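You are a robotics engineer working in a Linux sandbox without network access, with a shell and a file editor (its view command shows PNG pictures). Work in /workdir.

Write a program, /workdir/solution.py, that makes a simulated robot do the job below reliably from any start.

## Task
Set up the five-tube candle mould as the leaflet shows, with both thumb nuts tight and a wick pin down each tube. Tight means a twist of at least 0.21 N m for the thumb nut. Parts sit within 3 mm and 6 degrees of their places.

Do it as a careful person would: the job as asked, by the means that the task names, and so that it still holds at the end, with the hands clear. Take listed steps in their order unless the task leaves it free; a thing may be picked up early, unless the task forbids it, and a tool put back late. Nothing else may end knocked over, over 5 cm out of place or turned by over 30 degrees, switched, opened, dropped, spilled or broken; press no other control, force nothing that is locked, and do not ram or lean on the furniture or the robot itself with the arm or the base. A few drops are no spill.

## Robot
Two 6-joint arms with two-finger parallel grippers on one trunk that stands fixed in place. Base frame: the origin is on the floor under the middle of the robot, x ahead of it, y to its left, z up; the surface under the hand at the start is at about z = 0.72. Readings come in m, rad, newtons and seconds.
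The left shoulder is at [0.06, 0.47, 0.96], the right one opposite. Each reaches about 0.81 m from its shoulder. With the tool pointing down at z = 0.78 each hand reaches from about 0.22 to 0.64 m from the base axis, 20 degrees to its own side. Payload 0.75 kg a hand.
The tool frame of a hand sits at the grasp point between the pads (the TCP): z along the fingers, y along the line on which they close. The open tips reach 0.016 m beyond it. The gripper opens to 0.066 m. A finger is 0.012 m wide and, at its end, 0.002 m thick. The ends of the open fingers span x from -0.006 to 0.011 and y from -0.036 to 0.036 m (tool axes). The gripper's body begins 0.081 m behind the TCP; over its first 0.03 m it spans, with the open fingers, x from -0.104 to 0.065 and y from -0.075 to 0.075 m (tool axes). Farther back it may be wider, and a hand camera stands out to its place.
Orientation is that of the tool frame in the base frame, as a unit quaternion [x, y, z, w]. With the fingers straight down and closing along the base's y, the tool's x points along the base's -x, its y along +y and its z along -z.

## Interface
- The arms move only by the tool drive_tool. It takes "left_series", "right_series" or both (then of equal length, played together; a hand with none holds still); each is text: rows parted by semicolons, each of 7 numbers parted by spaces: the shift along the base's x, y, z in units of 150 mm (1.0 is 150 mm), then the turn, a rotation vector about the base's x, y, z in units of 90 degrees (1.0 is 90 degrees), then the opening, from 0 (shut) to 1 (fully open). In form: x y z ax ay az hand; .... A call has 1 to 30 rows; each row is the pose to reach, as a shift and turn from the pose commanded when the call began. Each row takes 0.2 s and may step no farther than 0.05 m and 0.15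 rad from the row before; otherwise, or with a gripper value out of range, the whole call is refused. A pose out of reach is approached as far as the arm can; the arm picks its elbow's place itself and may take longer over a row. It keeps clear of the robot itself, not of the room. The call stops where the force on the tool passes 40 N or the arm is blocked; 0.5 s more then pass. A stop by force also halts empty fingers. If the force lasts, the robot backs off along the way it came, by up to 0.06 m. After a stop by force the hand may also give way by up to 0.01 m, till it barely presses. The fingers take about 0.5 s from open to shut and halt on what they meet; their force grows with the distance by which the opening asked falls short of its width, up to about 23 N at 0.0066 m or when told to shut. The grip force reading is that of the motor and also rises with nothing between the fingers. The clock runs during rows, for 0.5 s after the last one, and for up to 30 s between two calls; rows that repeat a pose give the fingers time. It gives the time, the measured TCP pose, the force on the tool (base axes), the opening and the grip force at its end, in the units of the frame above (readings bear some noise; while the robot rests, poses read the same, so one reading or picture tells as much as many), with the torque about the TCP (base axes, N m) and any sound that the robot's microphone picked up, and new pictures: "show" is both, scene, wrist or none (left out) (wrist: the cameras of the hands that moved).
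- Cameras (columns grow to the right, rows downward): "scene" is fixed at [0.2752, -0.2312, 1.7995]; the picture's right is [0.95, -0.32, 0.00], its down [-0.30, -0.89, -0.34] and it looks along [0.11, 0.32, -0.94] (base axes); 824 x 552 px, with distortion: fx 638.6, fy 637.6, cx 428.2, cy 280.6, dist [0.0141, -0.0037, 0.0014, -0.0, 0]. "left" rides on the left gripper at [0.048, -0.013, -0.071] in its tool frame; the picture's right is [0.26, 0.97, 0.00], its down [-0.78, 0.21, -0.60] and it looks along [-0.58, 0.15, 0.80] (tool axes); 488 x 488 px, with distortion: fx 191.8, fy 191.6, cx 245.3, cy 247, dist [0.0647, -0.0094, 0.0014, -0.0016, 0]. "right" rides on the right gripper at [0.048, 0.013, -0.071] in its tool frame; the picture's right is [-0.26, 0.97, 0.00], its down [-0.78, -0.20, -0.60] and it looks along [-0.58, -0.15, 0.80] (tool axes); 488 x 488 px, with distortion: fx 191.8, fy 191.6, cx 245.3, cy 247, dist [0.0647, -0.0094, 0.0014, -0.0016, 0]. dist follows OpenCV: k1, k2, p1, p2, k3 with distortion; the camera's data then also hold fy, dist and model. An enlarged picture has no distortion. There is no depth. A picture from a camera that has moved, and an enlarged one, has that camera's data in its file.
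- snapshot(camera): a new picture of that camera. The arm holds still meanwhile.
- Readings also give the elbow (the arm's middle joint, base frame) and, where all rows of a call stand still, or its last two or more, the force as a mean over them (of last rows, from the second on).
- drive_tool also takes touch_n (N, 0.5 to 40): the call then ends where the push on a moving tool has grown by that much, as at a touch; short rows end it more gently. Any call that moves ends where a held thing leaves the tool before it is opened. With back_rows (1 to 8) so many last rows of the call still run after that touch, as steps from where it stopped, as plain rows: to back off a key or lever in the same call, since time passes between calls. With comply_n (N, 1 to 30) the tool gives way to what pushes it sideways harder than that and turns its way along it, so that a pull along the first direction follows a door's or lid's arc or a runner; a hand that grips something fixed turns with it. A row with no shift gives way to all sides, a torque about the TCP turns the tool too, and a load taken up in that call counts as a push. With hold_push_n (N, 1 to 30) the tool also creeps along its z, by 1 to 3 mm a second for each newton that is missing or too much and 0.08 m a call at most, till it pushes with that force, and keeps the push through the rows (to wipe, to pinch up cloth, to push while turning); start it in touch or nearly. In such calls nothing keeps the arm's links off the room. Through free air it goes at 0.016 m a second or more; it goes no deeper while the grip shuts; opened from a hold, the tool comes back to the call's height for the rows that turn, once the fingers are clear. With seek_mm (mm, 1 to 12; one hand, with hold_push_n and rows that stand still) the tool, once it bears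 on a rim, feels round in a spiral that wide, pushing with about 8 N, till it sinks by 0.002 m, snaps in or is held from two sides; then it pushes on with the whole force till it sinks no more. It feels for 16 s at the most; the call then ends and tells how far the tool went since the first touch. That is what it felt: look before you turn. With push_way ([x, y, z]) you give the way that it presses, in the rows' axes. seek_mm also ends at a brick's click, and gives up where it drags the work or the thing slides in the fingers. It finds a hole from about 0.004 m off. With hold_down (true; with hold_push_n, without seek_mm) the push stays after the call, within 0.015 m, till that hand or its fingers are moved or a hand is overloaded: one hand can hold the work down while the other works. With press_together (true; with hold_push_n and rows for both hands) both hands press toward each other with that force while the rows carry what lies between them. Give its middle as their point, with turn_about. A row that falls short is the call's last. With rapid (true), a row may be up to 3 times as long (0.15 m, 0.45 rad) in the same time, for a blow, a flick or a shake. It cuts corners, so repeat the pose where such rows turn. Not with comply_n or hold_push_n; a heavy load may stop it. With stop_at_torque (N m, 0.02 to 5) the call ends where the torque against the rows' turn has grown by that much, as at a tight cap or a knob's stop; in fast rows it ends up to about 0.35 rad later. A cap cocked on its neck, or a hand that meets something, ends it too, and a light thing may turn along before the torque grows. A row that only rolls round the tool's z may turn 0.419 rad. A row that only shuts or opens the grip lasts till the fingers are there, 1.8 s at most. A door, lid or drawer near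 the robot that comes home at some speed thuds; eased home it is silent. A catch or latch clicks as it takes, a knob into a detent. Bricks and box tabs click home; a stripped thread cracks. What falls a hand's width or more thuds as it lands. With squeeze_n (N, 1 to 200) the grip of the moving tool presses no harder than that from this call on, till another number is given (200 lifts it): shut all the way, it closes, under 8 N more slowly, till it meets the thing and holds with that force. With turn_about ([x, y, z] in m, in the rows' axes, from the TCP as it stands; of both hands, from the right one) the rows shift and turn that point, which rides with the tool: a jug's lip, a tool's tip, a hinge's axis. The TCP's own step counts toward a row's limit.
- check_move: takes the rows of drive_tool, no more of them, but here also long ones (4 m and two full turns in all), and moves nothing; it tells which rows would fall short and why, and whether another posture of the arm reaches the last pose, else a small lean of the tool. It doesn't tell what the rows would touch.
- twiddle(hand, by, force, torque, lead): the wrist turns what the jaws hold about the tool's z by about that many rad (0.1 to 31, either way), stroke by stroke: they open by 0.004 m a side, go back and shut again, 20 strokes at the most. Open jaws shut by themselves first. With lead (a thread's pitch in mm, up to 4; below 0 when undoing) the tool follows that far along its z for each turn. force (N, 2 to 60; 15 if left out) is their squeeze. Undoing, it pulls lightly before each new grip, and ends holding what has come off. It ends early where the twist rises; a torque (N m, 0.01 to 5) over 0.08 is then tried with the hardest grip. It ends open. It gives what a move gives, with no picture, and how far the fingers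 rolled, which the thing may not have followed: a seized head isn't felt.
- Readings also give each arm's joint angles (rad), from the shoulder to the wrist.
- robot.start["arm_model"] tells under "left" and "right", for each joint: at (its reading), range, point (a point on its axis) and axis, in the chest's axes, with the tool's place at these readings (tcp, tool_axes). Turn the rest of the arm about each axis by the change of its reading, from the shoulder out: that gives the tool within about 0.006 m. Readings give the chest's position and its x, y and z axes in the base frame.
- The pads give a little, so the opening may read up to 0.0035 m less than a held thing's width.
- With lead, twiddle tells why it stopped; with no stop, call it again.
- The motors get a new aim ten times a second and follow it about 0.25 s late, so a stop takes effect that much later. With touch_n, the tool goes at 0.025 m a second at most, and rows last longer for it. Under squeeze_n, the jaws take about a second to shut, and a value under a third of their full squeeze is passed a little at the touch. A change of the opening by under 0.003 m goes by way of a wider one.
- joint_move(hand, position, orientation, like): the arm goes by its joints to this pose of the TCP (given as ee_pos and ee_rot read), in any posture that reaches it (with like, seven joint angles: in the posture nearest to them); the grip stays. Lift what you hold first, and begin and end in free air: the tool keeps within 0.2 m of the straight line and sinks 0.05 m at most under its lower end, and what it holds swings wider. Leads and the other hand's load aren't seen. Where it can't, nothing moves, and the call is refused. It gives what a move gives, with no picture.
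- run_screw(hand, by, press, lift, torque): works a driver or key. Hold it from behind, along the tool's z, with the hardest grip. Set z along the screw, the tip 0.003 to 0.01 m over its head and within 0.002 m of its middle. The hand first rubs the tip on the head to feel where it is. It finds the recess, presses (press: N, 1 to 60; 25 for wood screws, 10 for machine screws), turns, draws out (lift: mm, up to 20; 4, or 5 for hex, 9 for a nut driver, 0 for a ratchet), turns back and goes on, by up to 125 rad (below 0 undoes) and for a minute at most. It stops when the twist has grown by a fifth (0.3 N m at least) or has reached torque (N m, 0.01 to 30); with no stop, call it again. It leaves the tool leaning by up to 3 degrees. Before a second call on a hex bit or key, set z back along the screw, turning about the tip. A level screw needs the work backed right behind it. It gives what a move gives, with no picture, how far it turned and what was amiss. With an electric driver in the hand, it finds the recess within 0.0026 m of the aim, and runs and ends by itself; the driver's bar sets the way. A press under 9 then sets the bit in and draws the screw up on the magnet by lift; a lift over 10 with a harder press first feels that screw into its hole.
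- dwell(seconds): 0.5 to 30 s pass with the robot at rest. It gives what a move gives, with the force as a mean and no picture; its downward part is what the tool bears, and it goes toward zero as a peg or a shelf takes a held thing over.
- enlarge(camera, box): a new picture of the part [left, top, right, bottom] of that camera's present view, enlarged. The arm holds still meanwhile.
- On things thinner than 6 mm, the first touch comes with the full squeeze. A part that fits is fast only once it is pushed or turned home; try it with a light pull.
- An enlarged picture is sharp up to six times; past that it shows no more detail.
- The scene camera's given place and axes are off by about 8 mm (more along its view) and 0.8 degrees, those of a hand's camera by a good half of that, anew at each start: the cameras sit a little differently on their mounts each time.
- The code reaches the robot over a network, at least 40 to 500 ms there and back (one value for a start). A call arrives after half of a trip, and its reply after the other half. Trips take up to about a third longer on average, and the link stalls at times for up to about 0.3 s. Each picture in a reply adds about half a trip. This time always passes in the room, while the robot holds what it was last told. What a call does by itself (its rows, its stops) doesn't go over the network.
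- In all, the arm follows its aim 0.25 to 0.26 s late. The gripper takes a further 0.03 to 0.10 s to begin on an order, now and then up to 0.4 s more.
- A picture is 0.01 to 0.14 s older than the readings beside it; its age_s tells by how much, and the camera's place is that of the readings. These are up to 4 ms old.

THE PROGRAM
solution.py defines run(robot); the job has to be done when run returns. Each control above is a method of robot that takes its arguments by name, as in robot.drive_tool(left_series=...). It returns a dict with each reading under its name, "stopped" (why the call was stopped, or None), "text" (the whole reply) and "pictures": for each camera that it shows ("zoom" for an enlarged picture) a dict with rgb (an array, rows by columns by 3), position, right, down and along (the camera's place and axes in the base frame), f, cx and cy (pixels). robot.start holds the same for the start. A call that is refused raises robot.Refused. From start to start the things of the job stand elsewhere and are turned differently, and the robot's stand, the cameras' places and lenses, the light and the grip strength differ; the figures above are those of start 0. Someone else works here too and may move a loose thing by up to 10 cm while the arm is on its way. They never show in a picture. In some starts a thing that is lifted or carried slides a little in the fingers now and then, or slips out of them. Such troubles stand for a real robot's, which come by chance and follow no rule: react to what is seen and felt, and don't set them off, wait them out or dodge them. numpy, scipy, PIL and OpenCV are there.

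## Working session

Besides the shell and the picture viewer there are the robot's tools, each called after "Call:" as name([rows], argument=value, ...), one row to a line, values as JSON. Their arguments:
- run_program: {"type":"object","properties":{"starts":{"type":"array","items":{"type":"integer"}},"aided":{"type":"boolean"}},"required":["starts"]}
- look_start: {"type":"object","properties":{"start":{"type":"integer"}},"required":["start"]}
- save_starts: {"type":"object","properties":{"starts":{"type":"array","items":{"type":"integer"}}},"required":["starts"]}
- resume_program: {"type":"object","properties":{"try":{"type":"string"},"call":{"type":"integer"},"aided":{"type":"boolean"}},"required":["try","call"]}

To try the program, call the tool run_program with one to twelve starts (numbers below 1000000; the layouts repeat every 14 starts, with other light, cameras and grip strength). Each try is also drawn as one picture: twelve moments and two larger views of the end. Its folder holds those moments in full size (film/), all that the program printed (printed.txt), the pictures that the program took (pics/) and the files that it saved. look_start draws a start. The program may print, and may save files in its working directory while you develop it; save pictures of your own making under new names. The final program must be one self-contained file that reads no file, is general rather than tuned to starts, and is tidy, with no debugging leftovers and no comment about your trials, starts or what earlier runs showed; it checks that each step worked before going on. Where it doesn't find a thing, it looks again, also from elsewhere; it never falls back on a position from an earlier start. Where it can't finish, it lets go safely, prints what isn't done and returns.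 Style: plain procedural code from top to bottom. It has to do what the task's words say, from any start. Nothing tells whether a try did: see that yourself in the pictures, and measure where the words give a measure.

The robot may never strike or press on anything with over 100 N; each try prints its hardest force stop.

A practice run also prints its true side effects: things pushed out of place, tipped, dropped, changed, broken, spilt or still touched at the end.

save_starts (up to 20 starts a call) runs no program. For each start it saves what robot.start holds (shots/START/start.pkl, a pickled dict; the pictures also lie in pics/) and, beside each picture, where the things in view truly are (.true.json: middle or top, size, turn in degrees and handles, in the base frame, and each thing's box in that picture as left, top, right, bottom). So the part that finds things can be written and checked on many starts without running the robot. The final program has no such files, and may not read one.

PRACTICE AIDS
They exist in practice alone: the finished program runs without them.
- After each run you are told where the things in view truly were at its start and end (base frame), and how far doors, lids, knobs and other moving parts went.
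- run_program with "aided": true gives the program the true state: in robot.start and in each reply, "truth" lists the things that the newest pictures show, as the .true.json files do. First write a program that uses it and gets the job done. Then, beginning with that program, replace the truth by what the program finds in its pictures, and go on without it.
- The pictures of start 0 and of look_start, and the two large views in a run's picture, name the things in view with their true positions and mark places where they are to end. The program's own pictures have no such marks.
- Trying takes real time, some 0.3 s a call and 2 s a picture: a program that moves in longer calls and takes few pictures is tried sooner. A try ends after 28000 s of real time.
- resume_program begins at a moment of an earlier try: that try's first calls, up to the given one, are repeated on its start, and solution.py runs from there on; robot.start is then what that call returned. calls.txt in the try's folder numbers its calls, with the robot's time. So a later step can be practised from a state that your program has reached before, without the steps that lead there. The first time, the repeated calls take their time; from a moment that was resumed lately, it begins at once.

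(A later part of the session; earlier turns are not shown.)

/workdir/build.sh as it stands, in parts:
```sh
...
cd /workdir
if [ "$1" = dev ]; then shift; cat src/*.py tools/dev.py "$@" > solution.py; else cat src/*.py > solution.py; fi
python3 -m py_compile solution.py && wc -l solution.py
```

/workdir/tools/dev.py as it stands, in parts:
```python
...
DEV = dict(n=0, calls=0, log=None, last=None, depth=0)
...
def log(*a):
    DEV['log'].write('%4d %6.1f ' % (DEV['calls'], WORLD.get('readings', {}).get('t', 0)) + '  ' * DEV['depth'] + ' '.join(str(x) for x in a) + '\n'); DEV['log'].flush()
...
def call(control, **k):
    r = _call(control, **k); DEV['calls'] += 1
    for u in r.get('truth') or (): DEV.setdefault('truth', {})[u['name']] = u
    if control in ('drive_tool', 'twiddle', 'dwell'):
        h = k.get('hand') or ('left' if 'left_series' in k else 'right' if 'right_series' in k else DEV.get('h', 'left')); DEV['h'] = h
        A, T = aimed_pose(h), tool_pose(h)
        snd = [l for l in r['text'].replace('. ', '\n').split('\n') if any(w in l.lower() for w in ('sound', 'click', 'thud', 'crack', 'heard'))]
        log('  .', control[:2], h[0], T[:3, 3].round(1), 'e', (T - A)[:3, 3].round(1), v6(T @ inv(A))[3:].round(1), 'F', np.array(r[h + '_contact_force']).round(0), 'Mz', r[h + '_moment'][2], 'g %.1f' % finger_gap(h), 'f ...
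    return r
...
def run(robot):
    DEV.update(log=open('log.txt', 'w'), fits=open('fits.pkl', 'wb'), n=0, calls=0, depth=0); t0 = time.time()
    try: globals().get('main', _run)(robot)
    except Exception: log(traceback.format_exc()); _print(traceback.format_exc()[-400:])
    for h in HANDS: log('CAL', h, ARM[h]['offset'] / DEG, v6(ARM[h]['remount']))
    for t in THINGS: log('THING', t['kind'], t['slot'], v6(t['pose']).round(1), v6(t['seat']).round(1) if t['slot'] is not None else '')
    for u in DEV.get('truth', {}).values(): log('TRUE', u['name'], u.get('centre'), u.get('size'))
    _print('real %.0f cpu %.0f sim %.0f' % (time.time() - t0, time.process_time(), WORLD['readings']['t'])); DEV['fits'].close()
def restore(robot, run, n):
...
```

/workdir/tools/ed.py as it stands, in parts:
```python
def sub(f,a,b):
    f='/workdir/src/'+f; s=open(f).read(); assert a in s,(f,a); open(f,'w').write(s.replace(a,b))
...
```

```bash
cd /workdir && cat src/80_handle.py src/90_run.py; cat tools/sm.sh
```

```text
# ---------------------------------------------------------------- taking and setting parts

def sight(hand, thing, doubt):
    """Fit a thing to a fresh picture of the hand's camera."""
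    pic = look_at(hand, points_of(thing["kind"], thing["pose"]), 28)
    return fit([pic], SHAPES[thing["kind"]], thing["pose"], doubt, besides(thing))


def sight_mould(hand, near):
    """Measure where the mould stands, as this hand sees it."""
    form, pose, held = mould_shape(), base_pose(), ARM[hand]["held"]
    if held:
        held["pose"] = tool_pose(hand) @ held["in_hand"]
    points = apply(pose, form["edges"][:, :3])
    pic = look_at(hand, points[norm(points[:, :2] - near[:2, 3], axis=1) < 130], 10)
    found = fit([pic], form, pose, spread(2, 2, 0.7, 0.15, 0.15, 0.6), loose())
    if found["score"] < 0.35:
        raise Trouble("the mould is not where it was")
    set_base(upright(found["pose"] @ inv(pose) @ near) @ inv(upright(near)) @ pose)


def sight_held(hand):
    """Measure how the part lies in the fingers."""
    thing = ARM[hand]["held"]
    pic = look_at(hand, points_of(thing["kind"], tool_pose(hand) @ thing["in_hand"]), 25)
    doubt = spread(1.5, 0.4, 1.5, 1, 3, 1, inv(thing["in_hand"]) @ shift(*PAD))
    for widen, draws in ((1, 24), (16, 120)):
        found = fit([pic], SHAPES[thing["kind"]], pic["tool"] @ thing["in_hand"], doubt * widen, draws=draws)
        if found["score"] > 0.36:
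            thing.update(pose=found["pose"], in_hand=inv(pic["tool"]) @ found["pose"])
            return
    raise Trouble("the %s can't be made out in the fingers" % thing["kind"])


def close_in(hand, thing, tool, way, squeeze=200):
    """Shut the fingers on a part, coming from the given way and looking for it again twice. Gives the tool's pose."""
    kind = thing["kind"]
    grasp, hold = inv(thing["pose"]) @ tool, apply(inv(thing["pose"]) @ tool, PAD)
    for across in (4, 1.5):
        found = sight(hand, thing, rest_doubt(kind, thing["pose"], across, 1))
        if found["score"] < 0.4:
            forget(thing)
            raise Trouble("the %s is not where it was" % kind)
        moved = apply(found["pose"], hold) - apply(tool, PAD)
        thing["pose"] = found["pose"]
        tool = found["pose"] @ grasp if COUNT[kind] == 1 else shift(*moved) @ tool
        if across > 2:
            go(hand, shift(*way * (22 + (kind == "tube") * 10)) @ tool)
    line_up(hand, tool, [PAD], 0, 1.0, way)
    in_hand = inv(tool_pose(hand)) @ thing["pose"]
    if grip(hand, 0, squeeze_n=squeeze) < 4:
        raise Trouble("the fingers have missed the %s" % kind)
    thing.update(slot=None, home=thing["pose"], in_hand=shift(y=-apply(in_hand, hold)[1]) @ in_hand)
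    ARM[hand]["held"] = thing
    return tool


def seize(hand, thing, tool, squeeze=200):
    park(HANDS[hand == "left"])
    rise(hand)
    ARM[hand]["gap"] = PARTS[thing["kind"]]["width"] + TAKE_ROOM
    travel(hand, tool)
    go(hand, shift(*22 * way_out(tool) + (28 + (thing["kind"] == "tube") * 10) * UP) @ tool)
    return close_in(hand, thing, tool, way_out(tool), squeeze)


def on_mould(kind, pose):
    return (np.abs(points_of(kind, inv(base_pose()) @ pose)[:, :2]) < [140, 35]).all(1).any()


def pin_depth(pose):
    """How deep a pin stands in the mould or in its block."""
    return PARTS["pin"]["depth"] if on_mould("pin", pose) else 42


def take(hand, thing, tool):
    """Pick a part up. A pin is drawn out with a light grip, in which it can swivel instead of binding in its hole."""
    if thing["kind"] == "pin":
        tool = seize(hand, thing, tool, 2.5)
        for above in range(15, pin_depth(thing["pose"]) + 25, 20):
            go(hand, shift(z=above) @ tool, 8)
        grip(hand, 0, squeeze_n=200)
    else:
        go(hand, shift(z=25) @ seize(hand, thing, tool), 8)
    sight_held(hand)


def carry_over(hand, target):
    """Bring the held part high over the target. Gives the tool pose in which it is to be left there."""
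    planned = leave_pose(hand, target)
    if planned is None:
        raise Trouble("the %s hand can't set the %s down there" % (hand, ARM[hand]["held"]["kind"]))
    travel(hand, planned)
    sight_held(hand)
    return planned


def tool_for(hand, target, planned):
    """The tool pose nearest to the planned one that holds the part upright at the target."""
    thing = ARM[hand]["held"]
    yaw = yaw_of(inv(target) @ planned @ thing["in_hand"])
    if COUNT[thing["kind"]] == 1:
        yaw = np.pi * round(yaw / np.pi)
    return target @ turn("z", yaw) @ inv(thing["in_hand"])


def let_go(hand):
    """Take the push off, open the fingers a little and draw them up."""
    thing, arm = ARM[hand]["held"], ARM[hand]
    tool = tool_pose(hand)
    thing["pose"], arm["held"] = tool @ thing["in_hand"], None
    go(hand, shift(z=2) @ tool)
    grip(hand, PARTS[thing["kind"]]["width"] + LEAVE_ROOM)
    if abs(tool[2, 1]) > 0.1:
        tool = shift(*18 * way_out(tool)) @ tool
        go(hand, tool, 8)
    go(hand, shift(z=35) @ tool, 8)


def lead_points(thing):
    """The points of the held part that enter first, in the tool's frame."""
    return apply(thing["in_hand"], [(x, 0, 0) for x in (POSTS if COUNT[thing["kind"]] == 1 else [0])])


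def set_down(hand, spot):
    """Stand the held part on the table."""
    goal = tool_for(hand, spot, carry_over(hand, spot))
    go(hand, shift(z=12) @ goal)
    lower(hand, goal, [PAD])
    let_go(hand)


def put_down(hand):
    """Empty the hand: a pin goes back into the hole it came from, another part onto free table."""
    thing = ARM[hand]["held"]
    if thing["kind"] != "pin":
        spots = free_spots(thing, {hand, nearest_hand(base_pose())}, 20)
        return set_down(hand, next((spot for spot in spots if leave_pose(hand, spot) is not None), thing["home"]))
    depth = pin_depth(thing["home"])
    hole = shift(*apply(thing["home"], depth * UP) - depth * UP)
    goal = tool_for(hand, hole, carry_over(hand, hole))
    go(hand, shift(z=depth + 22) @ goal)
    sight_held(hand)
    goal = tool_for(hand, hole, goal)
    line_up(hand, goal, lead_points(thing), depth + 2.5, 0.5)
    if lower(hand, goal, lead_points(thing), (10, depth - 4)) > depth - 30:
        raise Trouble("the pin does not go back into its hole")
    let_go(hand)


def sight_seat(hand, slot, planned):
    """Measure the mould from just over the seat, or from beside it where the load or the hand's lean hides it."""
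    kind = ARM[hand]["held"]["kind"]
    entry = shift(z=PARTS[kind]["depth"]) @ aim_for(kind, slot)
    over = shift(z=22) @ tool_for(hand, entry, planned)
    steps = []
    if COUNT[kind] == 1:
        eye = (inv(base_pose()) @ over @ ARM[hand]["mount"])[1, 3]
        near, far = min(2.5 * abs(eye) - 110, 0), 110 + 2.5 * abs(eye)
        steps = [np.sign(eye) * step * base_pose()[:2, 1] for step in (near, 0.7 * near, far, 0.4 * near)]
    elif kind == "pin" and lean_of(over @ DOWN) > 30 * DEG:
        steps = [-60 * over[:2, 2]]
    views = [shift(*step) @ over for step in steps if joint_room(hand, inverse(hand, shift(*step) @ over)) > 0.02]
    go(hand, (views + [over])[0], 20)
    sight_mould(hand, entry)
    if views:
        go(hand, over, 20)


def aim_for(kind, slot):
    """Where a part has to be let go, given how those sit that guide it."""
    target = shift(z=THREAD * (kind == "nut")) @ slot_pose(kind, slot)
    for guide in of_kind({"tube": "seal", "pin": "bar"}.get(kind)):
        if guide["slot"] == (slot if kind == "tube" else 0):
            target[:2, 3] += (guide["pose"] - slot_pose(guide["kind"], guide["slot"]))[:2, 3]
    return target


def check_seat(hand, thing, slot):
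    """Look at a part that was let go; it counts as set in only where it sits true."""
    kind = thing["kind"]
    found = sight(hand, thing, spread(1, 1, 1.5, 0.7, 0.7, 8 if kind == "nut" else 0.5))
    if found["score"] < 0.5:
        found = max(found, sight(hand, thing, spread(2, 2, 3, 7, 7, 7)), key=lambda f: f["score"])
    thing["pose"] = found["pose"]
    off = inv(slot_pose(kind, slot)) @ found["pose"]
    hold = apply(off, [0, 0, PARTS[kind]["hold"]]) - [0, 0, PARTS[kind]["hold"]]
    if found["score"] < 0.36 or norm(hold[:2]) > 3 or not -5 < hold[2] < 2.5 or lean_of(off) > 4 * DEG:
        raise Trouble("the %s does not sit in its place" % kind)
    thing.update(slot=slot, seat=shift(z=-hold[2]) @ inv(base_pose()) @ found["pose"])


def set_in(hand, slot):
    """Put the held part into its seat in the mould; once it has entered, it is not pulled up again."""
    thing = ARM[hand]["held"]
    kind, depth = thing["kind"], PARTS[thing["kind"]]["depth"]
    planned = carry_over(hand, slot_pose(kind, slot))
    for _ in range(3):
        sight_seat(hand, slot, planned)
        sight_held(hand)
        goal = tool_for(hand, aim_for(kind, slot), planned)
        line_up(hand, goal, lead_points(thing), depth + 2.5, PARTS[kind]["play"])
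        if lower(hand, goal, lead_points(thing), (10, depth - 4)) < np.clip(depth - 9, 2.2, 60):
            let_go(hand)
            return screw_down(thing, slot) if kind == "nut" else check_seat(hand, thing, slot)
        go(hand, shift(z=depth + 14) @ goal, 8)
    raise Trouble("the %s does not go in" % kind)


def push_home(thing, slot):
    """Take a fresh hold of a part that has stuck on its way in, and ease it down."""
    way = plan(thing["kind"], thing["pose"], slot_pose(thing["kind"], slot), besides(thing))
    if way["cost"] == np.inf:
        raise Trouble("no hand gets at the %s" % thing["kind"])
    hand = way["hand"]
    seize(hand, thing, way["take"])
    goal = shift(z=(slot_pose(thing["kind"], slot) - thing["pose"])[2, 3]) @ tool_pose(hand)
    lower(hand, goal, lead_points(thing))
    let_go(hand)
    check_seat(hand, thing, slot)


def drag_out(nut):
    """Draw a nut that no hand gets at into the open, with a pin as a hook, and put the pin back."""
    pin, way, (start, end) = plan_drag(nut)
    hand = way["hand"]
    take(hand, pin, way["take"])
    travel(hand, start)
    go(hand, shift(z=35) @ start)
    sight_held(hand)
    hook = tool_for(hand, shift(z=3) @ upright(nut["pose"]), start)
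    line_up(hand, hook, lead_points(pin), 14, 1.0)
    go(hand, hook, 4)
    pull = (end - hook)[:2, 3]
    go(hand, shift(*pull) @ hook, 5)
    nut["pose"] = shift(*pull) @ nut["pose"]
    go(hand, shift(*pull, 25) @ hook, 8)
    sight_held(hand)
    put_down(hand)
    survey()


def swing(hand, grasp, angle, rise, pace, **options):
    """Turn the hand about the axis of the nut that it has, or would have, in this grasp."""
    take_bearings(hand)
    way = eased(abs(angle) / pace)
    tools = tool_pose(hand) @ inv(grasp) @ turn("z", way * angle) @ shift(z=way * rise) @ grasp
    return drive(hand, inverse(hand, tools), **options)


def screw_down(thing, slot):
    """Run a nut that stands on its post down the thread, till one fresh grip after another meets the full twist."""
    hand, grasp, start, end = plan_strokes(slot)
    park(HANDS[hand == "left"])
    rise(hand)
    ARM[hand]["gap"] = PARTS["nut"]["width"] + TAKE_ROOM
    height, stops = (thing["pose"] - slot_pose("nut", slot))[2, 3], 0
    to_turn = height / PITCH * 2 * np.pi
    travel(hand, slot_pose("nut", slot) @ turn("z", start) @ grasp)
    while to_turn > -45:
        go(hand, shift(z=height + 14) @ slot_pose("nut", slot) @ turn("z", start) @ grasp, 8)
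        sight_mould(hand, slot_pose("nut", slot))
        thing["pose"] = shift(z=height) @ slot_pose("nut", slot)
        found = sight(hand, thing, spread(0.5, 0.5, 2, 0.7, 0.7, 10))
        if found["score"] < 0.36:
            raise Trouble("the nut is not on its post")
        height = (found["pose"] - slot_pose("nut", slot))[2, 3]
        if stops > 2 and height < 4:
            return thing.update(slot=slot, seat=shift(slot, 0, PARTS["nut"]["seat"]) @ turn("z", yaw_of(inv(base_pose()) @ found["pose"])))
        if stops > 5:
            raise Trouble("the nut binds on its thread")
        line_up(hand, shift(z=0.85 * height) @ slot_pose("nut", slot) @ turn("z", start) @ grasp, [PAD], 0, 0.7)
        grip(hand, 0, squeeze_n=200)
        go(hand, shift(z=-1.5) @ tool_pose(hand))
        angle, pace = (0.9, 0.06) if stops else (1.9, 0.07) if height < 2 else (np.inf, 0.11)
        angle = min(angle, start - end)
        advance = PITCH * angle / (2 * np.pi)
        stopped = swing(hand, grasp, -angle, -advance, pace, stop_at_torque=TIGHT * (1.35 if to_turn > -18 else 1.05))
        stops = stops + 1 if "torque" in str(stopped) else max(stops - 0.5, 0)
        height, to_turn = height - advance, to_turn - angle
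        grip(hand, PARTS["nut"]["width"] + TAKE_ROOM)
        turned = start - yaw_of(inv(base_pose()) @ tool_pose(hand) @ inv(grasp))
        swing(hand, grasp, (turned + 0.5) % (2 * np.pi) - 0.5, 14, 0.13)
    raise Trouble("the nut does not get tight")


# ---------------------------------------------------------------- the job

def has_entered(thing, slot):
    off = inv(aim_for(thing["kind"], slot)) @ thing["pose"]
    return norm(off[:2, 3]) < 4 and -12 < off[2, 3] < PARTS[thing["kind"]]["depth"] - 2 and lean_of(off) < 8 * DEG


def move_to_halt(thing, way):
    take(way["hand"], thing, way["take"])
    if way["slot"] is None:
        set_down(way["hand"], way["spot"])
    else:
        set_in(way["hand"], way["slot"])
        thing["slot"] = None


def make_room(thing):
    """Deal with a part that no hand can bring to its place."""
    look_closer(thing["pose"])
    blocking = in_the_way(thing)
    for other in blocking:
        if other["kind"] != "pin":
            halt = plan_halt(other, slot_pose(other["kind"], open_slots(other["kind"])[-1]))
            if halt["cost"] < np.inf:
                return move_to_halt(other, halt)
    if thing["kind"] == "nut" and plan("nut", thing["pose"], thing["pose"], besides(thing))["cost"] == np.inf:
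        return drag_out(thing)
    raise Trouble("no hand can bring the %s to its place" % thing["kind"])


def fit_one(kind):
    """Bring one more part of this kind into the mould, or at least nearer to it."""
    things = sorted(loose(kind), key=lambda t: -t["pose"][1, 3])
    things = [t for t in things if on_mould(kind, t["pose"])] or things
    if not things:
        raise Trouble("no %s is in sight" % kind)
    slots = open_slots(kind)[::-1]
    for slot in slots:
        if kind not in ("seal", "pin") and has_entered(things[0], slot):
            return screw_down(things[0], slot) if kind == "nut" else push_home(things[0], slot)
    pairs = [(t, slots[0]) for t in things] if kind == "pin" else zip(things, slots)
    ways = [(plan(kind, t["pose"], slot_pose(kind, slot), besides(t)), t, slot) for t, slot in pairs]
    for way, thing, slot in sorted(ways, key=lambda w: w[0]["cost"]):
        if way["cost"] > (25 if kind == "pin" else 10):
            halt = plan_halt(thing, slot_pose(kind, slot))
            if halt["cost"] + 3 < way["cost"]:
                return move_to_halt(thing, halt)
        if way["cost"] < np.inf:
            take(way["hand"], thing, way["take"])
            return set_in(way["hand"], slot)
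    make_room(things[0])


def lay_ready():
    """Move the trough, the bar and the nuts clear while the hands can still get at them past the mould."""
    later = [{"kind": "tube", "pose": slot_pose("tube", slot)} for slot in SOCKETS]
    for thing in loose("trough") + loose("bar") + loose("nut"):
        kind = thing["kind"]
        target = thing["pose"] if kind == "nut" else slot_pose(kind, 0)
        cost = plan(kind, thing["pose"], target, besides(thing) + later)["cost"]
        if cost > (25 if kind == "nut" else 10):
            halt = plan_halt(thing, slot_pose(kind, open_slots(kind)[0]), later)
            if halt["cost"] < cost:
                move_to_halt(thing, halt)
        if kind != "nut":
            later.append({"kind": kind, "pose": target})


def parts_to_fit():
    return [kind for kind in PARTS for _ in range(COUNT[kind] - len(of_kind(kind)) + len(loose(kind)))]


def next_step():
    kind = parts_to_fit()[0]
    if not THINGS:
        calibrate()
    if WORLD.get("surveyed for") != kind:
        survey()
        WORLD["surveyed for"] = kind
    for hand in HANDS:
        if ARM[hand]["held"]:
            put_down(hand)
    if kind == "tube" and len(open_slots(kind)) == COUNT[kind]:
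        lay_ready()
    fit_one(kind)


def run(robot):
    set_up(robot)
    steps_in_vain = 0
    while parts_to_fit() and steps_in_vain < 12:
        before = len(parts_to_fit())
        try:
            next_step()
        except (Trouble, robot.Refused) as trouble:
            print("Setback:", trouble)
            WORLD["setbacks"] += 1
            WORLD["surveyed for"] = None
        steps_in_vain += 1
        if len(parts_to_fit()) < before:
            steps_in_vain = WORLD["setbacks"] = 0
    for clear in (put_down, put_down, park):
        for hand in HANDS:
            try:
                if ARM[hand]["held"] or clear is park:
                    clear(hand)
            except (Trouble, robot.Refused) as trouble:
                print("Setback:", trouble)
    print("Not done; still to be fitted: " + ", ".join(parts_to_fit()) if parts_to_fit() else "The mould is set up.")
#!/bin/bash
for d in /workdir/runs/$1*; do echo -n "== $(basename $d): "; grep "STEP\|<lower\|PRINT\|>set_down" $d/log.txt | awk '{if($3=="STEP")printf "| %s %s:",$1,$4; else if($3=="<lower") printf " %.1f",$4; else if($3=="PRINT") printf " !"; else printf " (down)"}'; echo; done
```

```bash
cd /workdir && python - <<'E'
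import sys; sys.path.insert(0,'tools')
from ed import *
sub('tools/dev.py', """    for u in r.get('truth') or (): DEV.setdefault('truth', {})[u['name']] = u
""", """    if control == 'snapshot' and r.get('truth'): DEV['truth'] = r['truth']
""")
sub('tools/dev.py', """    for u in DEV.get('truth', {}).values(): log('TRUE', u['name'], u.get('centre'), u.get('size'))
""", """    call('snapshot', camera='scene')
    for u in DEV.get('truth', ()): log('TRUE', u['name'], u.get('centre'), u.get('yaw'), u.get('tilt'))
""")
E
cat tools/ed.py; cat build.sh; ./build.sh dev; grep -n "TRUE" solution.py; df -h /workdir | tail -1; du -sh runs
```

```text
def sub(f,a,b):
    f='/workdir/src/'+f; s=open(f).read(); assert a in s,(f,a); open(f,'w').write(s.replace(a,b))
def block(f,start,end,new):
    f='/workdir/src/'+f; s=open(f).read(); a=s.index(start); b=s.index(end,a+1) if end else len(s); open(f,'w').write(s[:a]+new+s[b:])
#!/bin/bash
cd /workdir
if [ "$1" = dev ]; then shift; cat src/*.py tools/dev.py "$@" > solution.py; else cat src/*.py > solution.py; fi
python3 -m py_compile solution.py && wc -l solution.py
1791 solution.py
1780:    for u in DEV.get('truth', {}).values(): log('TRUE', u['name'], u.get('centre'), u.get('size'))
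/dev/vda        252G  5.3G   76G   7% /
3.7G	runsTraceback (most recent call last):
  File "<stdin>", line 3, in <module>
  File "/workdir/tools/ed.py", line 2, in sub
    f='/workdir/src/'+f; s=open(f).read(); assert a in s,(f,a); open(f,'w').write(s.replace(a,b))
                           ~~~~^^^
FileNotFoundError: [Errno 2] No such file or directory: '/workdir/src/tools/dev.py'
```

```bash
cd /workdir && python - <<'E'
import sys; sys.path.insert(0,'tools')
from ed import *
sub('../tools/dev.py', """    for u in r.get('truth') or (): DEV.setdefault('truth', {})[u['name']] = u
""", """    if control == 'snapshot' and r.get('truth'): DEV['truth'] = r['truth']
""")
sub('../tools/dev.py', """    for u in DEV.get('truth', {}).values(): log('TRUE', u['name'], u.get('centre'), u.get('size'))
""", """    call('snapshot', camera='scene')
    for u in DEV.get('truth', ()): log('TRUE', u['name'], u.get('centre'), u.get('yaw'), u.get('tilt'))
""")
E
./build.sh dev; grep -n "TRUE" solution.py
```

```text
1792 solution.py
1781:    for u in DEV.get('truth', ()): log('TRUE', u['name'], u.get('centre'), u.get('yaw'), u.get('tilt'))
```

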